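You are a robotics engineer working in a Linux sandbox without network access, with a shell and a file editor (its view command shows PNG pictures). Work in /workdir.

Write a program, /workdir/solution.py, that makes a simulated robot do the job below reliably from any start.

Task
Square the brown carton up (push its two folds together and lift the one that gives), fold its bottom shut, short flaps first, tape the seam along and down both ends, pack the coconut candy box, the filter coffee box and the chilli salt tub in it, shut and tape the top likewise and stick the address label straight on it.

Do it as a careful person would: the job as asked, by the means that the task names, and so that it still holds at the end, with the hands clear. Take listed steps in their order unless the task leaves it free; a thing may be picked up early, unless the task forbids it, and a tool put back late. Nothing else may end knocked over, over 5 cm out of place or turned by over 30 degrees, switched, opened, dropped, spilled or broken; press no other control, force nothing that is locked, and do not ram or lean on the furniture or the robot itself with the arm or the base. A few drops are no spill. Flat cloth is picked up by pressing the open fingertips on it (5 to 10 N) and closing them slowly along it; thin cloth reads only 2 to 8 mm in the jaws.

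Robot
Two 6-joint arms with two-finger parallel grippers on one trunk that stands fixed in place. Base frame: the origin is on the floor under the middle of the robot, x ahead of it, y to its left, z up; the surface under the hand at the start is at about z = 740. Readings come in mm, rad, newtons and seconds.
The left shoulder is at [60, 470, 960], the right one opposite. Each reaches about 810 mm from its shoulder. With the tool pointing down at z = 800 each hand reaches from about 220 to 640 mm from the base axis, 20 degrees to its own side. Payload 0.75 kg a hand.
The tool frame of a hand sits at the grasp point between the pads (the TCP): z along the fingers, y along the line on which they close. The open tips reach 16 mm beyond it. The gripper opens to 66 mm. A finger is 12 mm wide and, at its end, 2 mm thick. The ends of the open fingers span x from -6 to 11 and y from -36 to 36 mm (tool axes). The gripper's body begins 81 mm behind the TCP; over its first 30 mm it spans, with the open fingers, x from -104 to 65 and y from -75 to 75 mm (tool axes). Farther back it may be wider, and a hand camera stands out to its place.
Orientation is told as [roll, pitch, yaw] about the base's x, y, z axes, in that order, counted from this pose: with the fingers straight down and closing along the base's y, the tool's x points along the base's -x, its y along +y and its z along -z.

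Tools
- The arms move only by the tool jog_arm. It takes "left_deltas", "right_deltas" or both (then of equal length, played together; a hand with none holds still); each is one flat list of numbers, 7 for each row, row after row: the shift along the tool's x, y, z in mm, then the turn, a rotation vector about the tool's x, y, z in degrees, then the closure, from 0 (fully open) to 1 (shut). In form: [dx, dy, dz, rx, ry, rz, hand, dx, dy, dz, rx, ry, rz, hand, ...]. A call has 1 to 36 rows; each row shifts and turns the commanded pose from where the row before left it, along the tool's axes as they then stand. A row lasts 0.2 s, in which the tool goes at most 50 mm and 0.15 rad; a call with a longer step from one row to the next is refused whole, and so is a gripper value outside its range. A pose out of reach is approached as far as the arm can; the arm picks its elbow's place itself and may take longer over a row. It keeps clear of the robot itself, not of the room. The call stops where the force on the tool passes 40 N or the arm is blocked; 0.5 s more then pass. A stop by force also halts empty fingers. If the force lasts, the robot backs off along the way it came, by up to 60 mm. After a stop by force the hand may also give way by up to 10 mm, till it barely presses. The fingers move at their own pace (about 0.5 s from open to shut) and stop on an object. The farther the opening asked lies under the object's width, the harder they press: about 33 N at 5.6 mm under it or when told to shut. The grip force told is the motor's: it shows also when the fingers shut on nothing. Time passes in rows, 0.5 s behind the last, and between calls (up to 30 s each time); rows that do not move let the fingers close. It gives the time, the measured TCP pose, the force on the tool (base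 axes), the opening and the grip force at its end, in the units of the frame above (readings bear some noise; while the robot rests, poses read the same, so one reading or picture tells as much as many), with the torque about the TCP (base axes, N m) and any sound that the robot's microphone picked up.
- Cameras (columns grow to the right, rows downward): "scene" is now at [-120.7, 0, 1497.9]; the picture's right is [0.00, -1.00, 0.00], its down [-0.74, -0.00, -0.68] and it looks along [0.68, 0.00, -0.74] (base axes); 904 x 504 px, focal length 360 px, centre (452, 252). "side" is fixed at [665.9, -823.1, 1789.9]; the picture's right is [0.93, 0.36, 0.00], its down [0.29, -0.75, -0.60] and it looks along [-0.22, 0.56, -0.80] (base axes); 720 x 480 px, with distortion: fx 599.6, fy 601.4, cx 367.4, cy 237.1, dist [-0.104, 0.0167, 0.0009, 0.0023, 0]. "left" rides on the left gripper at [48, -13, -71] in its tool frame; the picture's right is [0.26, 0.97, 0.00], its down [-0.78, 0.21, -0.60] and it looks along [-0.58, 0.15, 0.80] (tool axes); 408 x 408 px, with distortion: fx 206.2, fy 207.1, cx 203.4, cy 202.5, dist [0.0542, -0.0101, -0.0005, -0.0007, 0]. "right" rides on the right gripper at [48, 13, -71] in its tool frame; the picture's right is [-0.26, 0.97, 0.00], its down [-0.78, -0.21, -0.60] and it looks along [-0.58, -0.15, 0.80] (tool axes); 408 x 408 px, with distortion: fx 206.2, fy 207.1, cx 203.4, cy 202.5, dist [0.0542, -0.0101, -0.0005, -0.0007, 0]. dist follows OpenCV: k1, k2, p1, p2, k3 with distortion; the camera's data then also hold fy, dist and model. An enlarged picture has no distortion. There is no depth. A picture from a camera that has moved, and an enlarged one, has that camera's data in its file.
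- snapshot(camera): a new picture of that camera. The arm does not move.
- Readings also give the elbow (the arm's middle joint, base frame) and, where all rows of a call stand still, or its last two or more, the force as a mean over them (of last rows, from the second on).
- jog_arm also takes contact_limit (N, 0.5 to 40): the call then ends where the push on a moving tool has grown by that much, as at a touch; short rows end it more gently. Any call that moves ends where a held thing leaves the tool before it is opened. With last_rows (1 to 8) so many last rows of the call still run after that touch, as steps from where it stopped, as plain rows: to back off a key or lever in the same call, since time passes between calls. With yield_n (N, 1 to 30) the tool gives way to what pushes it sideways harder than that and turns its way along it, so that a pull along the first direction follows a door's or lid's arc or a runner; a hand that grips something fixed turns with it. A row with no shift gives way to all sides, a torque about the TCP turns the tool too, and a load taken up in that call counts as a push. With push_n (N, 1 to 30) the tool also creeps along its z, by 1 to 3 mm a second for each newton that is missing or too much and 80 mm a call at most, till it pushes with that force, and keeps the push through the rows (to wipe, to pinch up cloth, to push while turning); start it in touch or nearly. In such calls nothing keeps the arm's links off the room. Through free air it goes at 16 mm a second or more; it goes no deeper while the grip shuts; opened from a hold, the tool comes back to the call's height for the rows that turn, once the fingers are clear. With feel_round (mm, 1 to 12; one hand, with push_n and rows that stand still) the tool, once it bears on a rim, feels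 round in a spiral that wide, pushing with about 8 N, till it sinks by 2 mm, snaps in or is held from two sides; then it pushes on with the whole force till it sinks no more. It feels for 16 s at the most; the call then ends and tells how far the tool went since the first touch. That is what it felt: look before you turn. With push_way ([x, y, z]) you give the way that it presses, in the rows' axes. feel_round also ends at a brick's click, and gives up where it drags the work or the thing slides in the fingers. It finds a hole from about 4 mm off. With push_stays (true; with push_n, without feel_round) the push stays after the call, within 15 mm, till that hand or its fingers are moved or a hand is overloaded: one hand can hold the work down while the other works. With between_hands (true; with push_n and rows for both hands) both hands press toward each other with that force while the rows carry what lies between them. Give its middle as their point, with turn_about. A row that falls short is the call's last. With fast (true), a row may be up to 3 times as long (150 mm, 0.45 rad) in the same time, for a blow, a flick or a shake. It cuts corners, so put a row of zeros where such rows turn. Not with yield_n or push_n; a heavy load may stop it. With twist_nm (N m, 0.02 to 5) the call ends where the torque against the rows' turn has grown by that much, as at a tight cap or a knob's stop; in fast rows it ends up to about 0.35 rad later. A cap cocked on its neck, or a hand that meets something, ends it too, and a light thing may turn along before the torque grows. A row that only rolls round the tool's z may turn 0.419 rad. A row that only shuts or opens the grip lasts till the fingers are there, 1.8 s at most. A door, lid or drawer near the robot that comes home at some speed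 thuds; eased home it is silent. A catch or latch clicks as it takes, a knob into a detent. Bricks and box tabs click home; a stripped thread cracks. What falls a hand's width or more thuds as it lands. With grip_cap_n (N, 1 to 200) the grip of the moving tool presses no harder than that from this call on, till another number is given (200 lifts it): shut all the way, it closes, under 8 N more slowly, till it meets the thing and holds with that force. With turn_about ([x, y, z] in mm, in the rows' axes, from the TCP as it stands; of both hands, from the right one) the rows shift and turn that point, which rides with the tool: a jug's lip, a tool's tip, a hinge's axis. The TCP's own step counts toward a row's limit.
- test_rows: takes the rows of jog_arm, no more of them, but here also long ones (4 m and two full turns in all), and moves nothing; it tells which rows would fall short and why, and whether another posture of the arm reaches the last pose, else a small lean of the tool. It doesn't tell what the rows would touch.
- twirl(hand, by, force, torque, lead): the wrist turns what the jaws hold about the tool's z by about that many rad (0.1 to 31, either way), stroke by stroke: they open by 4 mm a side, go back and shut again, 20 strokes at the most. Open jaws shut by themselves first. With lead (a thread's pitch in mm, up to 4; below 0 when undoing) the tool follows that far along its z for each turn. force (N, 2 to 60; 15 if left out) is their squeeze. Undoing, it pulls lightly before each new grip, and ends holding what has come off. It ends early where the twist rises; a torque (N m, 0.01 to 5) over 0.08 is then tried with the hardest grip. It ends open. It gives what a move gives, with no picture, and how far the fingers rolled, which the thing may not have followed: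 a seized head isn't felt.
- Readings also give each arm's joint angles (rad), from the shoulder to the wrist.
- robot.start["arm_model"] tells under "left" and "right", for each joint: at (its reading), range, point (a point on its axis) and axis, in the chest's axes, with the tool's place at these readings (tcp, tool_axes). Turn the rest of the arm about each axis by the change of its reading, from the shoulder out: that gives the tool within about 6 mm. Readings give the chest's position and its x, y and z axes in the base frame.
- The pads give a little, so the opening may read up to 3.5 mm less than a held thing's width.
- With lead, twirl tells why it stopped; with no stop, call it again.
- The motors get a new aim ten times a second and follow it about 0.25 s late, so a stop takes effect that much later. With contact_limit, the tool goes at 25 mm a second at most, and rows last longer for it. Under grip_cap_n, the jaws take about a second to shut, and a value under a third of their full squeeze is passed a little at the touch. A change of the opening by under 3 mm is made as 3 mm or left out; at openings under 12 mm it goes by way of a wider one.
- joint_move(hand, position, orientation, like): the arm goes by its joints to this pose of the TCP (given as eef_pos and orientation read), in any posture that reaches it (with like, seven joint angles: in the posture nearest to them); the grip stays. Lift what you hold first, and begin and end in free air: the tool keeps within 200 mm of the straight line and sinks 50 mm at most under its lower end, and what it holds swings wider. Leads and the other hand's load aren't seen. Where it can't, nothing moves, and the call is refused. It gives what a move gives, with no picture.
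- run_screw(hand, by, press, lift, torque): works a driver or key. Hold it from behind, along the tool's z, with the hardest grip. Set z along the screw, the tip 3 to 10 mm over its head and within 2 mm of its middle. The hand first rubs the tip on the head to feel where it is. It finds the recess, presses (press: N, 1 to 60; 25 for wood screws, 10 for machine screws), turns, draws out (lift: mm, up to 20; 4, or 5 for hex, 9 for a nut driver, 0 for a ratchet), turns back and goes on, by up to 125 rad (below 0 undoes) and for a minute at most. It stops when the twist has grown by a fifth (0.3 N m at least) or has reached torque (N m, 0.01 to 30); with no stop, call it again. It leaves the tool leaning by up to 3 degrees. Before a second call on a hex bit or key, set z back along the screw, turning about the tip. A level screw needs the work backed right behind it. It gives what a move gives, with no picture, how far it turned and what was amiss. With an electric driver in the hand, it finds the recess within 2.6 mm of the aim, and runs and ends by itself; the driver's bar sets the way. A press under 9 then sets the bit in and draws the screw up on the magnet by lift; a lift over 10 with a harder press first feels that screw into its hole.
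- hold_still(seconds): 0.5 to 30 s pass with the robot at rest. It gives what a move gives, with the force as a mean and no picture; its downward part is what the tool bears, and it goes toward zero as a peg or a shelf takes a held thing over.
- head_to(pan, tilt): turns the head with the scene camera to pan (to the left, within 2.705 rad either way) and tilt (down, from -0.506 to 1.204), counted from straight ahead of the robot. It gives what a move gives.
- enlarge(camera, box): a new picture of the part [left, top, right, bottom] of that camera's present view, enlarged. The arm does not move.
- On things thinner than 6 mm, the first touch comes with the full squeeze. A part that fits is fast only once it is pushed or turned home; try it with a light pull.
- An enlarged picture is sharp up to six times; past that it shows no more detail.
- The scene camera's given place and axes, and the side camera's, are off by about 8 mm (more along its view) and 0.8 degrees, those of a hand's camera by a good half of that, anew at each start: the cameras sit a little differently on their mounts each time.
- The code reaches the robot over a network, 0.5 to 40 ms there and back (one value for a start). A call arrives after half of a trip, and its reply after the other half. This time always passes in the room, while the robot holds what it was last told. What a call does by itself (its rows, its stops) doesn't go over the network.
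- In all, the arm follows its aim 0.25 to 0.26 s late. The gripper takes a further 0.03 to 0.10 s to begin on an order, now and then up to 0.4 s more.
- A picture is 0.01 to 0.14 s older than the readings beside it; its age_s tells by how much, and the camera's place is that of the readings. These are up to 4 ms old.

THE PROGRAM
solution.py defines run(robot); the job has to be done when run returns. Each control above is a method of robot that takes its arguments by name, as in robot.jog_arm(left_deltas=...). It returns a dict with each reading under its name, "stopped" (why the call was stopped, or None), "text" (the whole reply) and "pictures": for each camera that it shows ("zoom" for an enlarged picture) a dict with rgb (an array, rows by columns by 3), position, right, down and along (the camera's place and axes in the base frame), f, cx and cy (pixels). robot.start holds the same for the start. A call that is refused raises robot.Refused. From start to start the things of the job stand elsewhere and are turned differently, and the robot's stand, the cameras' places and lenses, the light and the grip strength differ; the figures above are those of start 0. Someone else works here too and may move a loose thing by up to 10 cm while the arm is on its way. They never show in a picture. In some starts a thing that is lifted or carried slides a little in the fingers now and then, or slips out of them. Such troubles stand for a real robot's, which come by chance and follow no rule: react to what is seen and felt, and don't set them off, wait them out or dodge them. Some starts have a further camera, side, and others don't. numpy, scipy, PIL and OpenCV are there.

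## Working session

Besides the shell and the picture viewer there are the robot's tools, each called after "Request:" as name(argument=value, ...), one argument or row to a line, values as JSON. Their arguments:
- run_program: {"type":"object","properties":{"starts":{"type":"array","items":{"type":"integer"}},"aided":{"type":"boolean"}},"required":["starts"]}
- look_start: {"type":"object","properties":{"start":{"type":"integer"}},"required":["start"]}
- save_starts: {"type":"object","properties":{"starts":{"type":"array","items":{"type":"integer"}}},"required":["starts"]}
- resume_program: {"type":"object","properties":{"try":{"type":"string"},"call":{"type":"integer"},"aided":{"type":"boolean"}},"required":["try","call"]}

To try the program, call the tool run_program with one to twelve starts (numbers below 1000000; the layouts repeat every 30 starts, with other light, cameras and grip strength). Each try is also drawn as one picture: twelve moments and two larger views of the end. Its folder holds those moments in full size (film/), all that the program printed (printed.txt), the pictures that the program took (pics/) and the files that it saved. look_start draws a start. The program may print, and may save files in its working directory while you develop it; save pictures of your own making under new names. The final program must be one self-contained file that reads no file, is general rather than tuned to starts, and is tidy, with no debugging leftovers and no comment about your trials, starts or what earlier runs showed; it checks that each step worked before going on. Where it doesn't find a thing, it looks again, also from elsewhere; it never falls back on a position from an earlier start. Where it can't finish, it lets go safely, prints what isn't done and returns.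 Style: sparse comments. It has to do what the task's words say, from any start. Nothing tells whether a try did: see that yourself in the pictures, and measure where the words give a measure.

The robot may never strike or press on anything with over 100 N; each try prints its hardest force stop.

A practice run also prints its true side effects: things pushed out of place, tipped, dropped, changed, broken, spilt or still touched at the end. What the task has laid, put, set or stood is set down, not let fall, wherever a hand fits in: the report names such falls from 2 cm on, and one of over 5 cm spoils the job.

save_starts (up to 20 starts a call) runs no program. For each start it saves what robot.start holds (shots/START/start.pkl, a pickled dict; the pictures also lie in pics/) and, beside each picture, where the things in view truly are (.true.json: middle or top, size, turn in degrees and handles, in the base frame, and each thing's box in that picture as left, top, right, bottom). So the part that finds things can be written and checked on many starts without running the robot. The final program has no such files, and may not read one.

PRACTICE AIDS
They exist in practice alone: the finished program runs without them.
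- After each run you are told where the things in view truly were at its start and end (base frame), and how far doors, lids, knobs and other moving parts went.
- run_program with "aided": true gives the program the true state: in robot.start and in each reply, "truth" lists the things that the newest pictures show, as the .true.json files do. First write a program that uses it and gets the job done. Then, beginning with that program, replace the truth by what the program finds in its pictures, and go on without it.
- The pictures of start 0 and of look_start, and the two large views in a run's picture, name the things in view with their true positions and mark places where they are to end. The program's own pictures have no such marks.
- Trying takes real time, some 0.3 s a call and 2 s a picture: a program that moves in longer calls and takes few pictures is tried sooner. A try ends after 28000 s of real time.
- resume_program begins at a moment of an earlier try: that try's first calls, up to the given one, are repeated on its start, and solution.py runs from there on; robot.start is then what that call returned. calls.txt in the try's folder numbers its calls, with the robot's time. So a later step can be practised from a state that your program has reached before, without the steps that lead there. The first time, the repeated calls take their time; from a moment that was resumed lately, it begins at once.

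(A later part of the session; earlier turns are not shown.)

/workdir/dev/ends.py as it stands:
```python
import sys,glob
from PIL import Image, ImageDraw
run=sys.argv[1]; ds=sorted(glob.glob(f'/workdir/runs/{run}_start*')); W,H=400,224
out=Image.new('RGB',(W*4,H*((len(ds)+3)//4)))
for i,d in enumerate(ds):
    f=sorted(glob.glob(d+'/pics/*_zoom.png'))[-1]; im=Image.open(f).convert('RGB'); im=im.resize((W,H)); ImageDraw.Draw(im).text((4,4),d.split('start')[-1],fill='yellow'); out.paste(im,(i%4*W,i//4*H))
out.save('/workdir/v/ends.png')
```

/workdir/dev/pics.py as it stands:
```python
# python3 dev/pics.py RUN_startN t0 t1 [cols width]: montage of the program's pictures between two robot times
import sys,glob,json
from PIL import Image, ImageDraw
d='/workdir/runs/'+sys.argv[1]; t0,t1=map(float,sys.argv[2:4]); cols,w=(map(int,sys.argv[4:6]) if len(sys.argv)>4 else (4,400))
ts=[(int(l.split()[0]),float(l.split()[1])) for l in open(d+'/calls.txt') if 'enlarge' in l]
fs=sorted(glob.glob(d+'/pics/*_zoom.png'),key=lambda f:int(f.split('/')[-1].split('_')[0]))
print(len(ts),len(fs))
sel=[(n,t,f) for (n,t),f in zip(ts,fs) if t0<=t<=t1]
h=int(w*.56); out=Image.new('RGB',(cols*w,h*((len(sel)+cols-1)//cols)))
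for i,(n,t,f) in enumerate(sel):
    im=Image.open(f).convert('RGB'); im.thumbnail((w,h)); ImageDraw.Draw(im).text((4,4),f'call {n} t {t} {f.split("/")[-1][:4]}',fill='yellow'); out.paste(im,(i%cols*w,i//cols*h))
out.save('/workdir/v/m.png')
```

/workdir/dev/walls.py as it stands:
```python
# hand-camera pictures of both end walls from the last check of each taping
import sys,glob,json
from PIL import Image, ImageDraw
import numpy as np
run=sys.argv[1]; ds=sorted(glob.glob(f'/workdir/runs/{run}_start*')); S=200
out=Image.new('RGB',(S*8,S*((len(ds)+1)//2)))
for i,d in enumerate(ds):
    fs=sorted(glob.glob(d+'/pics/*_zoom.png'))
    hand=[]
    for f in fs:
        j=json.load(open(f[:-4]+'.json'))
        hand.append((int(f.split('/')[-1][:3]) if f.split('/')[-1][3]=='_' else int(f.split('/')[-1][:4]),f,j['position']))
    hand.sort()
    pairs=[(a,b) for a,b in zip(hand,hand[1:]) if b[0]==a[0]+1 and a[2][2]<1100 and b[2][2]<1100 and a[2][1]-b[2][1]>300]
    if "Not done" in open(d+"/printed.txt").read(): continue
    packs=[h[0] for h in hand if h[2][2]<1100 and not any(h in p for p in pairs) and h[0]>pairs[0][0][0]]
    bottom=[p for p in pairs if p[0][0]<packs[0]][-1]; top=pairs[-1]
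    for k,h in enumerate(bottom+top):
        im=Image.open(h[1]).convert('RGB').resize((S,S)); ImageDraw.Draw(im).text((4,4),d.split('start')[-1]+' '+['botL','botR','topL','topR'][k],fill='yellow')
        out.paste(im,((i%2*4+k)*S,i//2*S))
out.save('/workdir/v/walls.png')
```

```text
truly, at the start (base frame, mm): brown carton middle [450.0, -70.0, 742.0], turned -90.0 degrees; coconut candy box middle [398.0, 339.0, 757.0], turned 107.0 degrees; brown carton inside top [405.0, -70.0, 823.0], turned -90.0 degrees; filter coffee box middle [340.0, 221.0, 760.0], turned 6.0 degrees; chilli salt tub middle [476.0, 118.0, 763.0], turned -91.0 degrees; address label middle [555.0, 210.0, 815.0], turned -90.0 degrees; brown carton left bottom flap middle [363.0, -40.0, 748.0], turned to 0.0 degrees (shut 90.0, open 0.0); brown carton front bottom flap middle [359.0, -70.0, 742.0], turned to 0.0 degrees (shut 90.0, open 0.0); label feeder middle [581.0, 210.0, 777.0], turned -90.0 degrees; brown carton back bottom flap middle [359.0, -230.0, 751.0], turned to 0.0 degrees (shut 90.0, open 0.0); brown carton left wall middle [450.0, -40.0, 748.0], turned to 2.0 degrees (shut 90.0, open 0.0); brown carton back wall middle [450.0, -230.0, 751.0], turned to 178.0 degrees (shut 90.0, open 0.0); brown carton left top flap middle [537.0, -40.0, 748.0], turned to 0.0 degrees (shut 90.0, open 0.0); brown carton front top flap middle [541.0, -70.0, 742.0], turned to 0.0 degrees (shut 90.0, open 0.0); brown carton back top flap middle [541.0, -230.0, 751.0], turned to 0.0 degrees (shut 90.0, open 0.0)
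truly, at the end (base frame, mm): brown carton middle [447.0, -209.0, 792.0], turned -88.0 degrees; coconut candy box middle [377.0, -148.0, 764.0], turned 2.0 degrees; brown carton inside top [366.0, -211.0, 748.0], turned -88.0 degrees; filter coffee box middle [397.0, -215.0, 765.0], turned 1.0 degrees; chilli salt tub middle [316.0, -213.0, 767.0], turned 63.0 degrees; address label middle [327.0, -209.0, 845.0], turned -178.0 degrees; brown carton right top flap middle [369.0, -280.0, 836.0], turned to 93.8 degrees (shut 90.0, open 0.0); brown carton front top flap middle [407.0, -210.0, 843.0], turned to 90.2 degrees (shut 90.0, open 0.0); brown carton back top flap middle [324.0, -207.0, 843.0], turned to 90.3 degrees (shut 90.0, open 0.0); brown carton right wall middle [369.0, -320.0, 792.0], turned to 91.8 degrees (shut 90.0, open 0.0); brown carton left top flap middle [362.0, -137.0, 839.0], turned to 90.0 degrees (shut 90.0, open 0.0)
truly, parts that move: brown carton left bottom flap turns from 90 (shut) to 0 (open) degrees: 0 at the start, 0 to 107.5 on the way, 89.7 at the end; brown carton front bottom flap turns from 90 (shut) to 0 (open) degrees: 0 at the start, 0 to 90.3 on the way, 90 at the end; brown carton back bottom flap turns from 90 (shut) to 0 (open) degrees: 0 at the start, 0 to 90.7 on the way, 90 at the end; brown carton left wall turns from 90 (shut) to 0 (open) degrees: 2 at the start, 2 to 135 on the way, 91.8 at the end; brown carton back wall turns from 90 (shut) to 0 (open) degrees: 178 at the start, 45 to 178 on the way, 88.2 at the end; brown carton left top flap turns from 90 (shut) to 0 (open) degrees: 0 at the start, -0.2 to 105.7 on the way, 90 at the end; brown carton front top flap turns from 90 (shut) to 0 (open) degrees: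 0 at the start, -1.4 to 90.4 on the way, 90.2 at the end; brown carton back top flap turns from 90 (shut) to 0 (open) degrees: 0 at the start, 0 to 90.3 on the way, 90.3 at the end
Trouble packing the goods: the coconut candy box has slipped out of the fingers.
The carton is packed, taped and labelled.

start 234: the program ran to its end; ended at 880 s after 575 calls; force stops 0; side effects: none; picture: runs/118_start234/film.png
truly, at the start (base frame, mm): brown carton middle [436.0, -91.0, 742.0], turned -89.0 degrees; coconut candy box middle [429.0, 98.0, 757.0], turned 16.0 degrees; brown carton inside top [391.0, -92.0, 823.0], turned -89.0 degrees; filter coffee box middle [434.0, 245.0, 760.0], turned -141.0 degrees; chilli salt tub middle [316.0, 316.0, 763.0], turned 62.0 degrees; address label middle [587.0, 222.0, 815.0], turned -111.0 degrees; label feeder middle [611.0, 213.0, 777.0], turned -111.0 degrees; brown carton left bottom flap middle [348.0, -63.0, 748.0], turned to 0.0 degrees (shut 90.0, open 0.0); brown carton front bottom flap middle [344.0, -93.0, 742.0], turned to 0.0 degrees (shut 90.0, open 0.0); brown carton left wall middle [435.0, -61.0, 748.0], turned to 2.0 degrees (shut 90.0, open 0.0); brown carton left top flap middle [523.0, -59.0, 748.0], turned to 0.0 degrees (shut 90.0, open 0.0); brown carton back bottom flap middle [347.0, -253.0, 751.0], turned to 0.0 degrees (shut 90.0, open 0.0); brown carton front top flap middle [527.0, -90.0, 742.0], turned to 0.0 degrees (shut 90.0, open 0.0); brown carton right bottom flap middle [352.0, -283.0, 745.0], turned to -0.0 degrees (shut 90.0, open 0.0); brown carton back wall middle [439.0, -251.0, 751.0], turned to 178.0 degrees (shut 90.0, open 0.0); brown carton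 right wall middle [439.0, -281.0, 745.0], turned to 2.0 degrees (shut 90.0, open 0.0)
truly, at the end (base frame, mm): brown carton middle [438.0, -215.0, 792.0], turned -91.0 degrees; coconut candy box middle [372.0, -155.0, 764.0], turned 1.0 degrees; brown carton inside top [356.0, -214.0, 748.0], turned -91.0 degrees; filter coffee box middle [390.0, -222.0, 765.0], turned -180.0 degrees; chilli salt tub middle [303.0, -216.0, 767.0], turned -81.0 degrees; address label middle [318.0, -212.0, 845.0], turned 179.0 degrees; brown carton right top flap middle [355.0, -285.0, 837.0], turned to 93.1 degrees (shut 90.0, open 0.0); brown carton front top flap middle [397.0, -214.0, 843.0], turned to 90.3 degrees (shut 90.0, open 0.0); brown carton back top flap middle [315.0, -213.0, 843.0], turned to 90.3 degrees (shut 90.0, open 0.0); brown carton right wall middle [354.0, -325.0, 792.0], turned to 90.0 degrees (shut 90.0, open 0.0); brown carton left top flap middle [357.0, -142.0, 839.0], turned to 90.0 degrees (shut 90.0, open 0.0)
truly, parts that move: brown carton left bottom flap turns from 90 (shut) to 0 (open) degrees: 0 at the start, 0 to 107.3 on the way, 89.7 at the end; brown carton front bottom flap turns from 90 (shut) to 0 (open) degrees: 0 at the start, 0 to 90.3 on the way, 90 at the end; brown carton left wall turns from 90 (shut) to 0 (open) degrees: 2 at the start, 2 to 135 on the way, 90 at the end; brown carton left top flap turns from 90 (shut) to 0 (open) degrees: 0 at the start, -0.3 to 106.3 on the way, 90 at the end; brown carton back bottom flap turns from 90 (shut) to 0 (open) degrees: 0 at the start, 0 to 90.6 on the way, 90 at the end; brown carton front top flap turns from 90 (shut) to 0 (open) degrees: 0 at the start, -0.6 to 90.5 on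 the way, 90.3 at the end; brown carton right bottom flap turns from 90 (shut) to 0 (open) degrees: -0 at the start, -0 to 158.7 on the way, 89.7 at the end; brown carton back wall turns from 90 (shut) to 0 (open) degrees: 178 at the start, 45 to 178 on the way, 90 at the end
Trouble packing the goods: the chilli salt tub is not well in the fingers.
The carton is packed, taped and labelled.

start 235: the program ran to its end; ended at 897 s after 581 calls; force stops 0; side effects: none; picture: runs/118_start235/film.png
truly, at the start (base frame, mm): brown carton middle [418.0, -112.0, 742.0], turned -106.0 degrees; coconut candy box middle [314.0, 84.0, 757.0], turned 15.0 degrees; brown carton inside top [375.0, -100.0, 823.0], turned -106.0 degrees; filter coffee box middle [457.0, 305.0, 760.0], turned -170.0 degrees; chilli salt tub middle [313.0, 211.0, 763.0], turned -9.0 degrees; address label middle [456.0, 190.0, 815.0], turned -101.0 degrees; brown carton back wall middle [375.0, -266.0, 751.0], turned to 178.0 degrees (shut 90.0, open 0.0); brown carton left wall middle [427.0, -83.0, 748.0], turned to 2.0 degrees (shut 90.0, open 0.0); brown carton back bottom flap middle [287.0, -242.0, 751.0], turned to 0.0 degrees (shut 90.0, open 0.0); label feeder middle [481.0, 185.0, 777.0], turned -101.0 degrees; brown carton front bottom flap middle [330.0, -88.0, 742.0], turned to 0.0 degrees (shut 90.0, open 0.0); brown carton left bottom flap middle [342.0, -60.0, 748.0], turned to 0.0 degrees (shut 90.0, open 0.0); brown carton back top flap middle [463.0, -291.0, 751.0], turned to 0.0 degrees (shut 90.0, open 0.0); brown carton front top flap middle [506.0, -137.0, 742.0], turned to 0.0 degrees (shut 90.0, open 0.0); brown carton left top flap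 middle [511.0, -107.0, 748.0], turned to 0.0 degrees (shut 90.0, open 0.0); brown carton right top flap middle [451.0, -319.0, 745.0], turned to -0.0 degrees (shut 90.0, open 0.0)
truly, at the end (base frame, mm): brown carton middle [450.0, -207.0, 792.0], turned -92.0 degrees; coconut candy box middle [391.0, -143.0, 764.0], turned -4.0 degrees; brown carton inside top [368.0, -204.0, 748.0], turned -92.0 degrees; filter coffee box middle [401.0, -212.0, 765.0], turned 176.0 degrees; chilli salt tub middle [314.0, -205.0, 768.0], turned -156.0 degrees; address label middle [328.0, -200.0, 845.0], turned 177.0 degrees; brown carton right top flap middle [366.0, -273.0, 837.0], turned to 93.4 degrees (shut 90.0, open 0.0); brown carton front top flap middle [409.0, -206.0, 843.0], turned to 90.0 degrees (shut 90.0, open 0.0); brown carton back top flap middle [327.0, -197.0, 843.0], turned to 90.3 degrees (shut 90.0, open 0.0); brown carton right wall middle [363.0, -313.0, 792.0], turned to 91.8 degrees (shut 90.0, open 0.0); brown carton left top flap middle [369.0, -130.0, 839.0], turned to 90.0 degrees (shut 90.0, open 0.0)
truly, parts that move: brown carton back wall turns from 90 (shut) to 0 (open) degrees: 178 at the start, 45 to 178 on the way, 88.2 at the end; brown carton left wall turns from 90 (shut) to 0 (open) degrees: 2 at the start, 2 to 135 on the way, 91.8 at the end; brown carton back bottom flap turns from 90 (shut) to 0 (open) degrees: 0 at the start, 0 to 90.7 on the way, 90 at the end; brown carton front bottom flap turns from 90 (shut) to 0 (open) degrees: 0 at the start, 0 to 90.3 on the way, 90 at the end; brown carton left bottom flap turns from 90 (shut) to 0 (open) degrees: 0 at the start, 0 to 107.3 on the way, 89.7 at the end; brown carton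 back top flap turns from 90 (shut) to 0 (open) degrees: 0 at the start, -0.6 to 90.3 on the way, 90.3 at the end; brown carton front top flap turns from 90 (shut) to 0 (open) degrees: 0 at the start, -1.6 to 90.4 on the way, 90 at the end; brown carton left top flap turns from 90 (shut) to 0 (open) degrees: 0 at the start, -1.4 to 105.9 on the way, 90 at the end
Trouble packing the goods: the chilli salt tub has slipped out of the fingers.
The carton is packed, taped and labelled.

start 236: the program ran to its end; ended at 610 s after 445 calls; force stops 3, the hardest at 44 N; side effects: none; picture: runs/118_start236/film.png
truly, at the start (base frame, mm): brown carton middle [450.0, -120.0, 742.0], turned -90.0 degrees; coconut candy box middle [573.0, 41.0, 757.0], turned 162.0 degrees; brown carton inside top [405.0, -120.0, 823.0], turned -90.0 degrees; filter coffee box middle [383.0, 49.0, 760.0], turned -111.0 degrees; chilli salt tub middle [466.0, 280.0, 763.0], turned 131.0 degrees; address label middle [555.0, 160.0, 815.0], turned -90.0 degrees; brown carton left bottom flap middle [363.0, -90.0, 748.0], turned to 0.0 degrees (shut 90.0, open 0.0); brown carton front bottom flap middle [359.0, -120.0, 742.0], turned to 0.0 degrees (shut 90.0, open 0.0); brown carton back bottom flap middle [359.0, -280.0, 751.0], turned to 0.0 degrees (shut 90.0, open 0.0); brown carton left wall middle [450.0, -90.0, 748.0], turned to 2.0 degrees (shut 90.0, open 0.0); brown carton right bottom flap middle [363.0, -310.0, 745.0], turned to -0.0 degrees (shut 90.0, open 0.0); label feeder middle [581.0, 160.0, 777.0], turned -90.0 degrees; brown carton back wall middle [450.0, -280.0, 751.0], turned to 178.0 degrees (shut 90.0, open 0.0); brown carton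 right wall middle [450.0, -310.0, 745.0], turned to 2.0 degrees (shut 90.0, open 0.0); brown carton left top flap middle [537.0, -90.0, 748.0], turned to 0.0 degrees (shut 90.0, open 0.0); brown carton front top flap middle [541.0, -120.0, 742.0], turned to 0.0 degrees (shut 90.0, open 0.0)
truly, at the end (base frame, mm): brown carton middle [446.0, -219.0, 792.0], turned -89.0 degrees; coconut candy box middle [558.0, -53.0, 757.0], turned 161.0 degrees; brown carton inside top [364.0, -220.0, 748.0], turned -89.0 degrees; filter coffee box middle [399.0, -225.0, 766.0], turned -179.0 degrees; chilli salt tub middle [311.0, -221.0, 767.0], turned -47.0 degrees; address label middle [555.0, 160.0, 815.0], turned -90.0 degrees; brown carton right top flap middle [367.0, -330.0, 880.0], turned to -0.0 degrees (shut 90.0, open 0.0); brown carton back top flap middle [283.0, -218.0, 884.0], turned to 1.1 degrees (shut 90.0, open 0.0); brown carton front top flap middle [446.0, -219.0, 884.0], turned to -0.1 degrees (shut 90.0, open 0.0); brown carton right wall middle [366.0, -330.0, 792.0], turned to 91.2 degrees (shut 90.0, open 0.0); brown carton back wall middle [283.0, -218.0, 792.0], turned to 88.8 degrees (shut 90.0, open 0.0); brown carton left top flap middle [362.0, -107.0, 880.0], turned to 1.2 degrees (shut 90.0, open 0.0)
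truly, parts that move: brown carton left bottom flap turns from 90 (shut) to 0 (open) degrees: 0 at the start, 0 to 106.8 on the way, 90 at the end; brown carton front bottom flap turns from 90 (shut) to 0 (open) degrees: 0 at the start, 0 to 90.3 on the way, 90.3 at the end; brown carton back bottom flap turns from 90 (shut) to 0 (open) degrees: 0 at the start, 0 to 90.9 on the way, 90.3 at the end; brown carton left wall turns from 90 (shut) to 0 (open) degrees: 2 at the start, 2 to 135 on the way, 91.2 at the end; brown carton right bottom flap turns from 90 (shut) to 0 (open) degrees: -0 at the start, -0 to 160.5 on the way, 90 at the end; brown carton back wall turns from 90 (shut) to 0 (open) degrees: 178 at the start, 45 to 178 on the way, 88.8 at the end; brown carton right wall turns from 90 (shut) to 0 (open) degrees: 2 at the start, 2 to 135 on the way, 91.2 at the end; brown carton left top flap turns from 90 (shut) to 0 (open) degrees: 0 at the start, 0 to 2.3 on the way, 1.2 at the end
Trouble squaring the carton up: stopped in row 23 (left hand): the force on the tool passed its limit at 40 N (the readings are from after the stop); the commanded pose is now the measured one.
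Trouble squaring the carton up: stopped in row 7 (left hand): the force on the tool passed its limit at 40 N (the readings are from after the stop); the commanded pose is now the measured one.
Trouble squaring the carton up: stopped in row 10 (left hand): the force on the tool passed its limit at 44 N (the readings are from after the stop); the commanded pose is now the measured one.
Trouble packing the goods: the left arm has no way through [[553.0, -54.0, 864.0], [553.0, -54.0, 789.0], [553.0, -54.0, 774.0], [484.0, 4.0, 774.0], [484.0, 4.0, 794.0]].
Trouble packing the goods: the left arm has no way through [[553.0, -54.0, 864.0], [553.0, -54.0, 789.0], [553.0, -54.0, 774.0], [484.0, 3.0, 774.0], [484.0, 3.0, 794.0]].
Trouble packing the goods: the left arm has no way through [[553.0, -54.0, 864.0], [553.0, -54.0, 789.0], [553.0, -54.0, 774.0], [484.0, 4.0, 774.0], [484.0, 4.0, 794.0]].
Trouble packing the goods: the left arm has no way through [[553.0, -54.0, 864.0], [553.0, -54.0, 789.0], [553.0, -54.0, 774.0], [484.0, 3.0, 774.0], [484.0, 3.0, 794.0]].
Trouble packing the goods: the left arm has no way through [[553.0, -54.0, 864.0], [553.0, -54.0, 789.0], [553.0, -54.0, 774.0], [484.0, 4.0, 774.0], [484.0, 4.0, 794.0]].
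Trouble packing the goods: the left arm has no way through [[551.0, -54.0, 864.0], [551.0, -54.0, 789.0], [551.0, -54.0, 774.0], [482.0, 4.0, 774.0], [482.0, 4.0, 794.0]].
Trouble packing the goods: the left arm has no way through [[553.0, -54.0, 864.0], [553.0, -54.0, 789.0], [553.0, -54.0, 774.0], [484.0, 3.0, 774.0], [484.0, 3.0, 794.0]].
Trouble packing the goods: the left arm has no way through [[552.0, -54.0, 864.0], [552.0, -54.0, 789.0], [552.0, -54.0, 774.0], [483.0, 4.0, 774.0], [483.0, 4.0, 794.0]].
Not done: packing the goods, folding the top shut, taping the top, sticking the label on.

start 237: the program ran to its end; ended at 868 s after 567 calls; force stops 0; side effects: none; picture: runs/118_start237/film.png
truly, at the start (base frame, mm): brown carton middle [351.0, -158.0, 742.0], turned -84.0 degrees; coconut candy box middle [317.0, 57.0, 757.0], turned -12.0 degrees; brown carton inside top [307.0, -163.0, 823.0], turned -84.0 degrees; filter coffee box middle [333.0, 348.0, 760.0], turned -7.0 degrees; chilli salt tub middle [297.0, 253.0, 763.0], turned -5.0 degrees; address label middle [457.0, 79.0, 815.0], turned -91.0 degrees; label feeder middle [483.0, 79.0, 777.0], turned -91.0 degrees; brown carton left wall middle [348.0, -128.0, 748.0], turned to 2.0 degrees (shut 90.0, open 0.0); brown carton left bottom flap middle [261.0, -138.0, 748.0], turned to 0.0 degrees (shut 90.0, open 0.0); brown carton front bottom flap middle [260.0, -168.0, 742.0], turned to 0.0 degrees (shut 90.0, open 0.0); brown carton left top flap middle [435.0, -119.0, 748.0], turned to 0.0 degrees (shut 90.0, open 0.0); brown carton front top flap middle [442.0, -148.0, 742.0], turned to 0.0 degrees (shut 90.0, open 0.0); brown carton back wall middle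 [368.0, -317.0, 751.0], turned to 178.0 degrees (shut 90.0, open 0.0); brown carton back bottom flap middle [278.0, -327.0, 751.0], turned to 0.0 degrees (shut 90.0, open 0.0); brown carton back top flap middle [459.0, -307.0, 751.0], turned to 0.0 degrees (shut 90.0, open 0.0); brown carton right wall middle [372.0, -347.0, 745.0], turned to 2.0 degrees (shut 90.0, open 0.0)
truly, at the end (base frame, mm): brown carton middle [443.0, -210.0, 792.0], turned -91.0 degrees; coconut candy box middle [378.0, -149.0, 764.0], turned -4.0 degrees; brown carton inside top [362.0, -209.0, 748.0], turned -91.0 degrees; filter coffee box middle [395.0, -212.0, 763.0], turned 0.0 degrees; chilli salt tub middle [313.0, -212.0, 767.0], turned -155.0 degrees; address label middle [323.0, -206.0, 845.0], turned 180.0 degrees; brown carton right top flap middle [361.0, -280.0, 837.0], turned to 93.3 degrees (shut 90.0, open 0.0); brown carton front top flap middle [403.0, -210.0, 843.0], turned to 90.3 degrees (shut 90.0, open 0.0); brown carton back top flap middle [321.0, -207.0, 843.0], turned to 90.3 degrees (shut 90.0, open 0.0); brown carton right wall middle [360.0, -320.0, 792.0], turned to 90.4 degrees (shut 90.0, open 0.0)
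truly, parts that move: brown carton left wall turns from 90 (shut) to 0 (open) degrees: 2 at the start, 2 to 135 on the way, 90.4 at the end; brown carton left bottom flap turns from 90 (shut) to 0 (open) degrees: 0 at the start, 0 to 106.2 on the way, 89.7 at the end; brown carton front bottom flap turns from 90 (shut) to 0 (open) degrees: 0 at the start, -0.5 to 90.3 on the way, 90 at the end; brown carton left top flap turns from 90 (shut) to 0 (open) degrees: 0 at the start, -0.5 to 106.2 on the way, 90 at the end; brown carton front top flap turns from 90 (shut) to 0 (open) degrees: 0 at the start, -1 to 90.5 on the way, 90.3 at the end; brown carton back wall turns from 90 (shut) to 0 (open) degrees: 178 at the start, 45 to 178 on the way, 89.6 at the end; brown carton back bottom flap turns from 90 (shut) to 0 (open) degrees: 0 at the start, -0.7 to 90.7 on the way, 90 at the end; brown carton back top flap turns from 90 (shut) to 0 (open) degrees: 0 at the start, 0 to 90.3 on the way, 90.3 at the end
The carton is packed, taped and labelled.

start 238: the program ran to its end; ended at 997 s after 646 calls; force stops 0; side effects: none; picture: runs/118_start238/film.png
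truly, at the start (base frame, mm): brown carton middle [366.0, -124.0, 742.0], turned -75.0 degrees; coconut candy box middle [431.0, 154.0, 757.0], turned 10.0 degrees; brown carton inside top [323.0, -135.0, 823.0], turned -75.0 degrees; filter coffee box middle [427.0, 369.0, 760.0], turned -156.0 degrees; chilli salt tub middle [576.0, 68.0, 763.0], turned 114.0 degrees; address label middle [542.0, 268.0, 815.0], turned -91.0 degrees; brown carton left bottom flap middle [274.0, -117.0, 748.0], turned to 0.0 degrees (shut 90.0, open 0.0); brown carton left wall middle [358.0, -95.0, 748.0], turned to 2.0 degrees (shut 90.0, open 0.0); brown carton front bottom flap middle [277.0, -147.0, 742.0], turned to 0.0 degrees (shut 90.0, open 0.0); label feeder middle [568.0, 267.0, 777.0], turned -91.0 degrees; brown carton left top flap middle [443.0, -73.0, 748.0], turned to 0.0 degrees (shut 90.0, open 0.0); brown carton front top flap middle [454.0, -101.0, 742.0], turned to 0.0 degrees (shut 90.0, open 0.0); brown carton back bottom flap middle [318.0, -302.0, 751.0], turned to 0.0 degrees (shut 90.0, open 0.0); brown carton back wall middle [406.0, -279.0, 751.0], turned to 178.0 degrees (shut 90.0, open 0.0); brown carton right bottom flap middle [329.0, -330.0, 745.0], turned to -0.0 degrees (shut 90.0, open 0.0); brown carton right wall middle [414.0, -308.0, 745.0], turned to 2.0 degrees (shut 90.0, open 0.0)
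truly, at the end (base frame, mm): brown carton middle [437.0, -197.0, 792.0], turned -91.0 degrees; coconut candy box middle [374.0, -134.0, 764.0], turned -1.0 degrees; brown carton inside top [355.0, -195.0, 748.0], turned -91.0 degrees; filter coffee box middle [389.0, -198.0, 765.0], turned 179.0 degrees; chilli salt tub middle [308.0, -193.0, 767.0], turned -43.0 degrees; address label middle [315.0, -188.0, 845.0], turned 179.0 degrees; brown carton right top flap middle [355.0, -263.0, 837.0], turned to 93.2 degrees (shut 90.0, open 0.0); brown carton front top flap middle [396.0, -196.0, 843.0], turned to 90.2 degrees (shut 90.0, open 0.0); brown carton right wall middle [352.0, -304.0, 792.0], turned to 92.2 degrees (shut 90.0, open 0.0); brown carton back top flap middle [314.0, -188.0, 843.0], turned to 90.3 degrees (shut 90.0, open 0.0)
truly, parts that move: brown carton left bottom flap turns from 90 (shut) to 0 (open) degrees: 0 at the start, 0 to 105.8 on the way, 89.7 at the end; brown carton left wall turns from 90 (shut) to 0 (open) degrees: 2 at the start, 2 to 135 on the way, 92.2 at the end; brown carton front bottom flap turns from 90 (shut) to 0 (open) degrees: 0 at the start, 0 to 90.4 on the way, 90 at the end; brown carton left top flap turns from 90 (shut) to 0 (open) degrees: 0 at the start, -0.6 to 105.9 on the way, 90 at the end; brown carton front top flap turns from 90 (shut) to 0 (open) degrees: 0 at the start, -0.9 to 90.4 on the way, 90.2 at the end; brown carton back bottom flap turns from 90 (shut) to 0 (open) degrees: 0 at the start, 0 to 90.7 on the way, 90 at the end; brown carton back wall turns from 90 (shut) to 0 (open) degrees: 178 at the start, 45 to 178 on the way, 87.8 at the end; brown carton right bottom flap turns from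 90 (shut) to 0 (open) degrees: -0 at the start, -0 to 158.3 on the way, 89.7 at the end
Trouble taping the bottom: the tape gun has slipped out of the fingers.
The carton is packed, taped and labelled.

start 239: the program ran to its end; ended at 867 s after 568 calls; force stops 0; side effects: none; picture: runs/118_start239/film.png
truly, at the start (base frame, mm): brown carton middle [387.0, -74.0, 742.0], turned -76.0 degrees; coconut candy box middle [374.0, 114.0, 757.0], turned 177.0 degrees; brown carton inside top [344.0, -85.0, 823.0], turned -76.0 degrees; filter coffee box middle [495.0, 301.0, 760.0], turned -157.0 degrees; chilli salt tub middle [333.0, 241.0, 763.0], turned -171.0 degrees; address label middle [539.0, 176.0, 815.0], turned -87.0 degrees; brown carton left bottom flap middle [295.0, -66.0, 748.0], turned to 0.0 degrees (shut 90.0, open 0.0); brown carton front bottom flap middle [298.0, -96.0, 742.0], turned to 0.0 degrees (shut 90.0, open 0.0); brown carton left wall middle [380.0, -45.0, 748.0], turned to 2.0 degrees (shut 90.0, open 0.0); brown carton back bottom flap middle [337.0, -252.0, 751.0], turned to 0.0 degrees (shut 90.0, open 0.0); brown carton back wall middle [425.0, -230.0, 751.0], turned to 178.0 degrees (shut 90.0, open 0.0); brown carton left top flap middle [465.0, -24.0, 748.0], turned to 0.0 degrees (shut 90.0, open 0.0); brown carton front top flap middle [476.0, -52.0, 742.0], turned to 0.0 degrees (shut 90.0, open 0.0); brown carton right bottom flap middle [348.0, -280.0, 745.0], turned to -0.0 degrees (shut 90.0, open 0.0); brown carton right wall middle [433.0, -259.0, 745.0], turned to 2.0 degrees (shut 90.0, open 0.0); brown carton back top flap middle [514.0, -208.0, 751.0], turned to 0.0 degrees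 (shut 90.0, open 0.0)
truly, at the end (base frame, mm): brown carton middle [451.0, -211.0, 792.0], turned -88.0 degrees; coconut candy box middle [384.0, -151.0, 764.0], turned -178.0 degrees; brown carton inside top [369.0, -213.0, 748.0], turned -88.0 degrees; filter coffee box middle [403.0, -214.0, 765.0], turned -177.0 degrees; chilli salt tub middle [323.0, -214.0, 767.0], turned 8.0 degrees; address label middle [332.0, -209.0, 845.0], turned -179.0 degrees; brown carton right top flap middle [372.0, -281.0, 836.0], turned to 94.3 degrees (shut 90.0, open 0.0); brown carton front top flap middle [410.0, -212.0, 843.0], turned to 90.3 degrees (shut 90.0, open 0.0); brown carton back top flap middle [328.0, -208.0, 843.0], turned to 90.3 degrees (shut 90.0, open 0.0); brown carton right wall middle [372.0, -322.0, 792.0], turned to 92.2 degrees (shut 90.0, open 0.0); brown carton left top flap middle [365.0, -139.0, 839.0], turned to 90.0 degrees (shut 90.0, open 0.0)
truly, parts that move: brown carton left bottom flap turns from 90 (shut) to 0 (open) degrees: 0 at the start, 0 to 106.4 on the way, 89.7 at the end; brown carton front bottom flap turns from 90 (shut) to 0 (open) degrees: 0 at the start, 0 to 90.3 on the way, 90 at the end; brown carton left wall turns from 90 (shut) to 0 (open) degrees: 2 at the start, 2 to 135 on the way, 92.2 at the end; brown carton back bottom flap turns from 90 (shut) to 0 (open) degrees: 0 at the start, 0 to 90.7 on the way, 90 at the end; brown carton back wall turns from 90 (shut) to 0 (open) degrees: 178 at the start, 45 to 178 on the way, 87.8 at the end; brown carton left top flap turns from 90 (shut) to 0 (open) degrees: 0 at the start, -0.5 to 105.5 on the way, 90 at the end; brown carton front top flap turns from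 90 (shut) to 0 (open) degrees: 0 at the start, -0.8 to 90.4 on the way, 90.3 at the end; brown carton right bottom flap turns from 90 (shut) to 0 (open) degrees: -0 at the start, -0 to 159.6 on the way, 89.7 at the end
The carton is packed, taped and labelled.

start 240: the program ran to its end; ended at 845 s after 566 calls; force stops 0; side effects: none; picture: runs/118_start240/film.png
truly, at the start (base frame, mm): brown carton middle [382.0, -109.0, 742.0], turned -57.0 degrees; coconut candy box middle [323.0, 93.0, 757.0], turned 1.0 degrees; brown carton inside top [345.0, -133.0, 823.0], turned -57.0 degrees; filter coffee box middle [441.0, 300.0, 760.0], turned -16.0 degrees; chilli salt tub middle [332.0, 209.0, 763.0], turned -111.0 degrees; address label middle [472.0, 144.0, 815.0], turned -115.0 degrees; brown carton left bottom flap middle [292.0, -131.0, 748.0], turned to 0.0 degrees (shut 90.0, open 0.0); brown carton left wall middle [366.0, -84.0, 748.0], turned to 2.0 degrees (shut 90.0, open 0.0); brown carton front bottom flap middle [305.0, -158.0, 742.0], turned to 0.0 degrees (shut 90.0, open 0.0); label feeder middle [496.0, 133.0, 777.0], turned -115.0 degrees; brown carton left top flap middle [440.0, -37.0, 748.0], turned to 0.0 degrees (shut 90.0, open 0.0); brown carton front top flap middle [459.0, -60.0, 742.0], turned to 0.0 degrees (shut 90.0, open 0.0); brown carton back bottom flap middle [391.0, -293.0, 751.0], turned to 0.0 degrees (shut 90.0, open 0.0); brown carton back wall middle [468.0, -244.0, 751.0], turned to 178.0 degrees (shut 90.0, open 0.0); brown carton back top flap middle [545.0, -195.0, 751.0], turned to 0.0 degrees (shut 90.0, open 0.0); leaflet middle [728.0, -156.0, 873.0], turned -84.0 degrees
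truly, at the end (base frame, mm): brown carton middle [438.0, -205.0, 792.0], turned -89.0 degrees; coconut candy box middle [371.0, -147.0, 764.0], turned 2.0 degrees; brown carton inside top [356.0, -207.0, 748.0], turned -89.0 degrees; filter coffee box middle [391.0, -211.0, 765.0], turned 1.0 degrees; chilli salt tub middle [309.0, -212.0, 768.0], turned 70.0 degrees; address label middle [318.0, -206.0, 845.0], turned -178.0 degrees; brown carton right top flap middle [359.0, -277.0, 839.0], turned to 90.5 degrees (shut 90.0, open 0.0); brown carton front top flap middle [397.0, -206.0, 843.0], turned to 90.2 degrees (shut 90.0, open 0.0); brown carton back top flap middle [315.0, -205.0, 843.0], turned to 90.3 degrees (shut 90.0, open 0.0); brown carton right wall middle [359.0, -318.0, 792.0], turned to 91.2 degrees (shut 90.0, open 0.0); brown carton left top flap middle [354.0, -135.0, 839.0], turned to 90.0 degrees (shut 90.0, open 0.0); red tape gun middle [427.0, -503.0, 769.0], turned 31.0 degrees
truly, parts that move: brown carton left bottom flap turns from 90 (shut) to 0 (open) degrees: 0 at the start, 0 to 105.8 on the way, 89.7 at the end; brown carton left wall turns from 90 (shut) to 0 (open) degrees: 2 at the start, 2 to 135 on the way, 91.2 at the end; brown carton front bottom flap turns from 90 (shut) to 0 (open) degrees: 0 at the start, 0 to 90.3 on the way, 90 at the end; brown carton left top flap turns from 90 (shut) to 0 (open) degrees: 0 at the start, -0.4 to 105.8 on the way, 90 at the end; brown carton front top flap turns from 90 (shut) to 0 (open) degrees: 0 at the start, -0.6 to 90.3 on the way, 90.2 at the end; brown carton back bottom flap turns from 90 (shut) to 0 (open) degrees: 0 at the start, 0 to 90.8 on the way, 90 at the end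; brown carton back wall turns from 90 (shut) to 0 (open) degrees: 178 at the start, 45 to 178 on the way, 88.8 at the end; brown carton back top flap turns from 90 (shut) to 0 (open) degrees: 0 at the start, 0 to 90.3 on the way, 90.3 at the end
The carton is packed, taped and labelled.

start 241: the program ran to its end; ended at 866 s after 570 calls; force stops 0; side effects: none; picture: runs/118_start241/film.png
truly, at the start (base frame, mm): brown carton middle [400.0, -120.0, 742.0], turned -90.0 degrees; coconut candy box middle [414.0, 44.0, 757.0], turned -22.0 degrees; brown carton inside top [355.0, -120.0, 823.0], turned -90.0 degrees; filter coffee box middle [310.0, 145.0, 760.0], turned 0.0 degrees; chilli salt tub middle [352.0, 266.0, 763.0], turned 110.0 degrees; address label middle [505.0, 160.0, 815.0], turned -90.0 degrees; brown carton left wall middle [400.0, -90.0, 748.0], turned to 2.0 degrees (shut 90.0, open 0.0); brown carton left bottom flap middle [313.0, -90.0, 748.0], turned to 0.0 degrees (shut 90.0, open 0.0); brown carton front bottom flap middle [309.0, -120.0, 742.0], turned to 0.0 degrees (shut 90.0, open 0.0); brown carton back wall middle [400.0, -280.0, 751.0], turned to 178.0 degrees (shut 90.0, open 0.0); brown carton left top flap middle [487.0, -90.0, 748.0], turned to 0.0 degrees (shut 90.0, open 0.0); brown carton front top flap middle [491.0, -120.0, 742.0], turned to 0.0 degrees (shut 90.0, open 0.0); brown carton back bottom flap middle [309.0, -280.0, 751.0], turned to 0.0 degrees (shut 90.0, open 0.0); brown carton back top flap middle [491.0, -280.0, 751.0], turned to 0.0 degrees (shut 90.0, open 0.0); brown carton right wall middle [400.0, -310.0, 745.0], turned to 2.0 degrees (shut 90.0, open 0.0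); brown carton right bottom flap middle [313.0, -310.0, 745.0], turned to -0.0 degrees (shut 90.0, open 0.0)
truly, at the end (base frame, mm): brown carton middle [440.0, -206.0, 792.0], turned -93.0 degrees; coconut candy box middle [380.0, -142.0, 764.0], turned -1.0 degrees; brown carton inside top [358.0, -201.0, 748.0], turned -93.0 degrees; filter coffee box middle [392.0, -207.0, 765.0], turned -3.0 degrees; chilli salt tub middle [307.0, -200.0, 767.0], turned -73.0 degrees; address label middle [320.0, -197.0, 845.0], turned 177.0 degrees; brown carton right top flap middle [355.0, -271.0, 839.0], turned to 90.9 degrees (shut 90.0, open 0.0); brown carton front top flap middle [399.0, -203.0, 843.0], turned to 90.2 degrees (shut 90.0, open 0.0); brown carton back top flap middle [317.0, -196.0, 843.0], turned to 90.3 degrees (shut 90.0, open 0.0); brown carton right wall middle [352.0, -311.0, 792.0], turned to 91.1 degrees (shut 90.0, open 0.0)
truly, parts that move: brown carton left wall turns from 90 (shut) to 0 (open) degrees: 2 at the start, 2 to 135 on the way, 91.1 at the end; brown carton left bottom flap turns from 90 (shut) to 0 (open) degrees: 0 at the start, 0 to 106.7 on the way, 89.7 at the end; brown carton front bottom flap turns from 90 (shut) to 0 (open) degrees: 0 at the start, 0 to 90.3 on the way, 90 at the end; brown carton back wall turns from 90 (shut) to 0 (open) degrees: 178 at the start, 45 to 178 on the way, 88.9 at the end; brown carton left top flap turns from 90 (shut) to 0 (open) degrees: 0 at the start, -0.4 to 106.1 on the way, 90 at the end; brown carton front top flap turns from 90 (shut) to 0 (open) degrees: 0 at the start, -1.1 to 90.4 on the way, 90.2 at the end; brown carton back bottom flap turns from 90 (shut) to 0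 (open) degrees: 0 at the start, 0 to 90.9 on the way, 90 at the end; brown carton back top flap turns from 90 (shut) to 0 (open) degrees: 0 at the start, -0.1 to 90.3 on the way, 90.3 at the end
The carton is packed, taped and labelled.
```

```bash
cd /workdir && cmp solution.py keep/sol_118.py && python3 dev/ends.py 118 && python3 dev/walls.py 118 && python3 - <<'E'
from PIL import Image
import numpy as np
im=np.array(Image.open('v/walls.png')).astype(float)
S=200
tiles=[]
for i in range(12):
    for k in range(4):
        t=im[i//2*S:i//2*S+110,(i%2*4+k)*S:(i%2*4+k+1)*S]
        m=np.median(t[25:70,65:125],axis=(0,1))+1
        tiles.append(np.clip(t/m*np.array([150,120,90]),0,255))
rows=[np.hstack(tiles[r*8:r*8+8]) for r in range(6)]
Image.fromarray(np.vstack(rows).astype('uint8')).resize((1920,792)).save('v/wallsL.png')
E
python3 dev/pics.py 118_start236 55 215 6 320
```

```text
127 127
```

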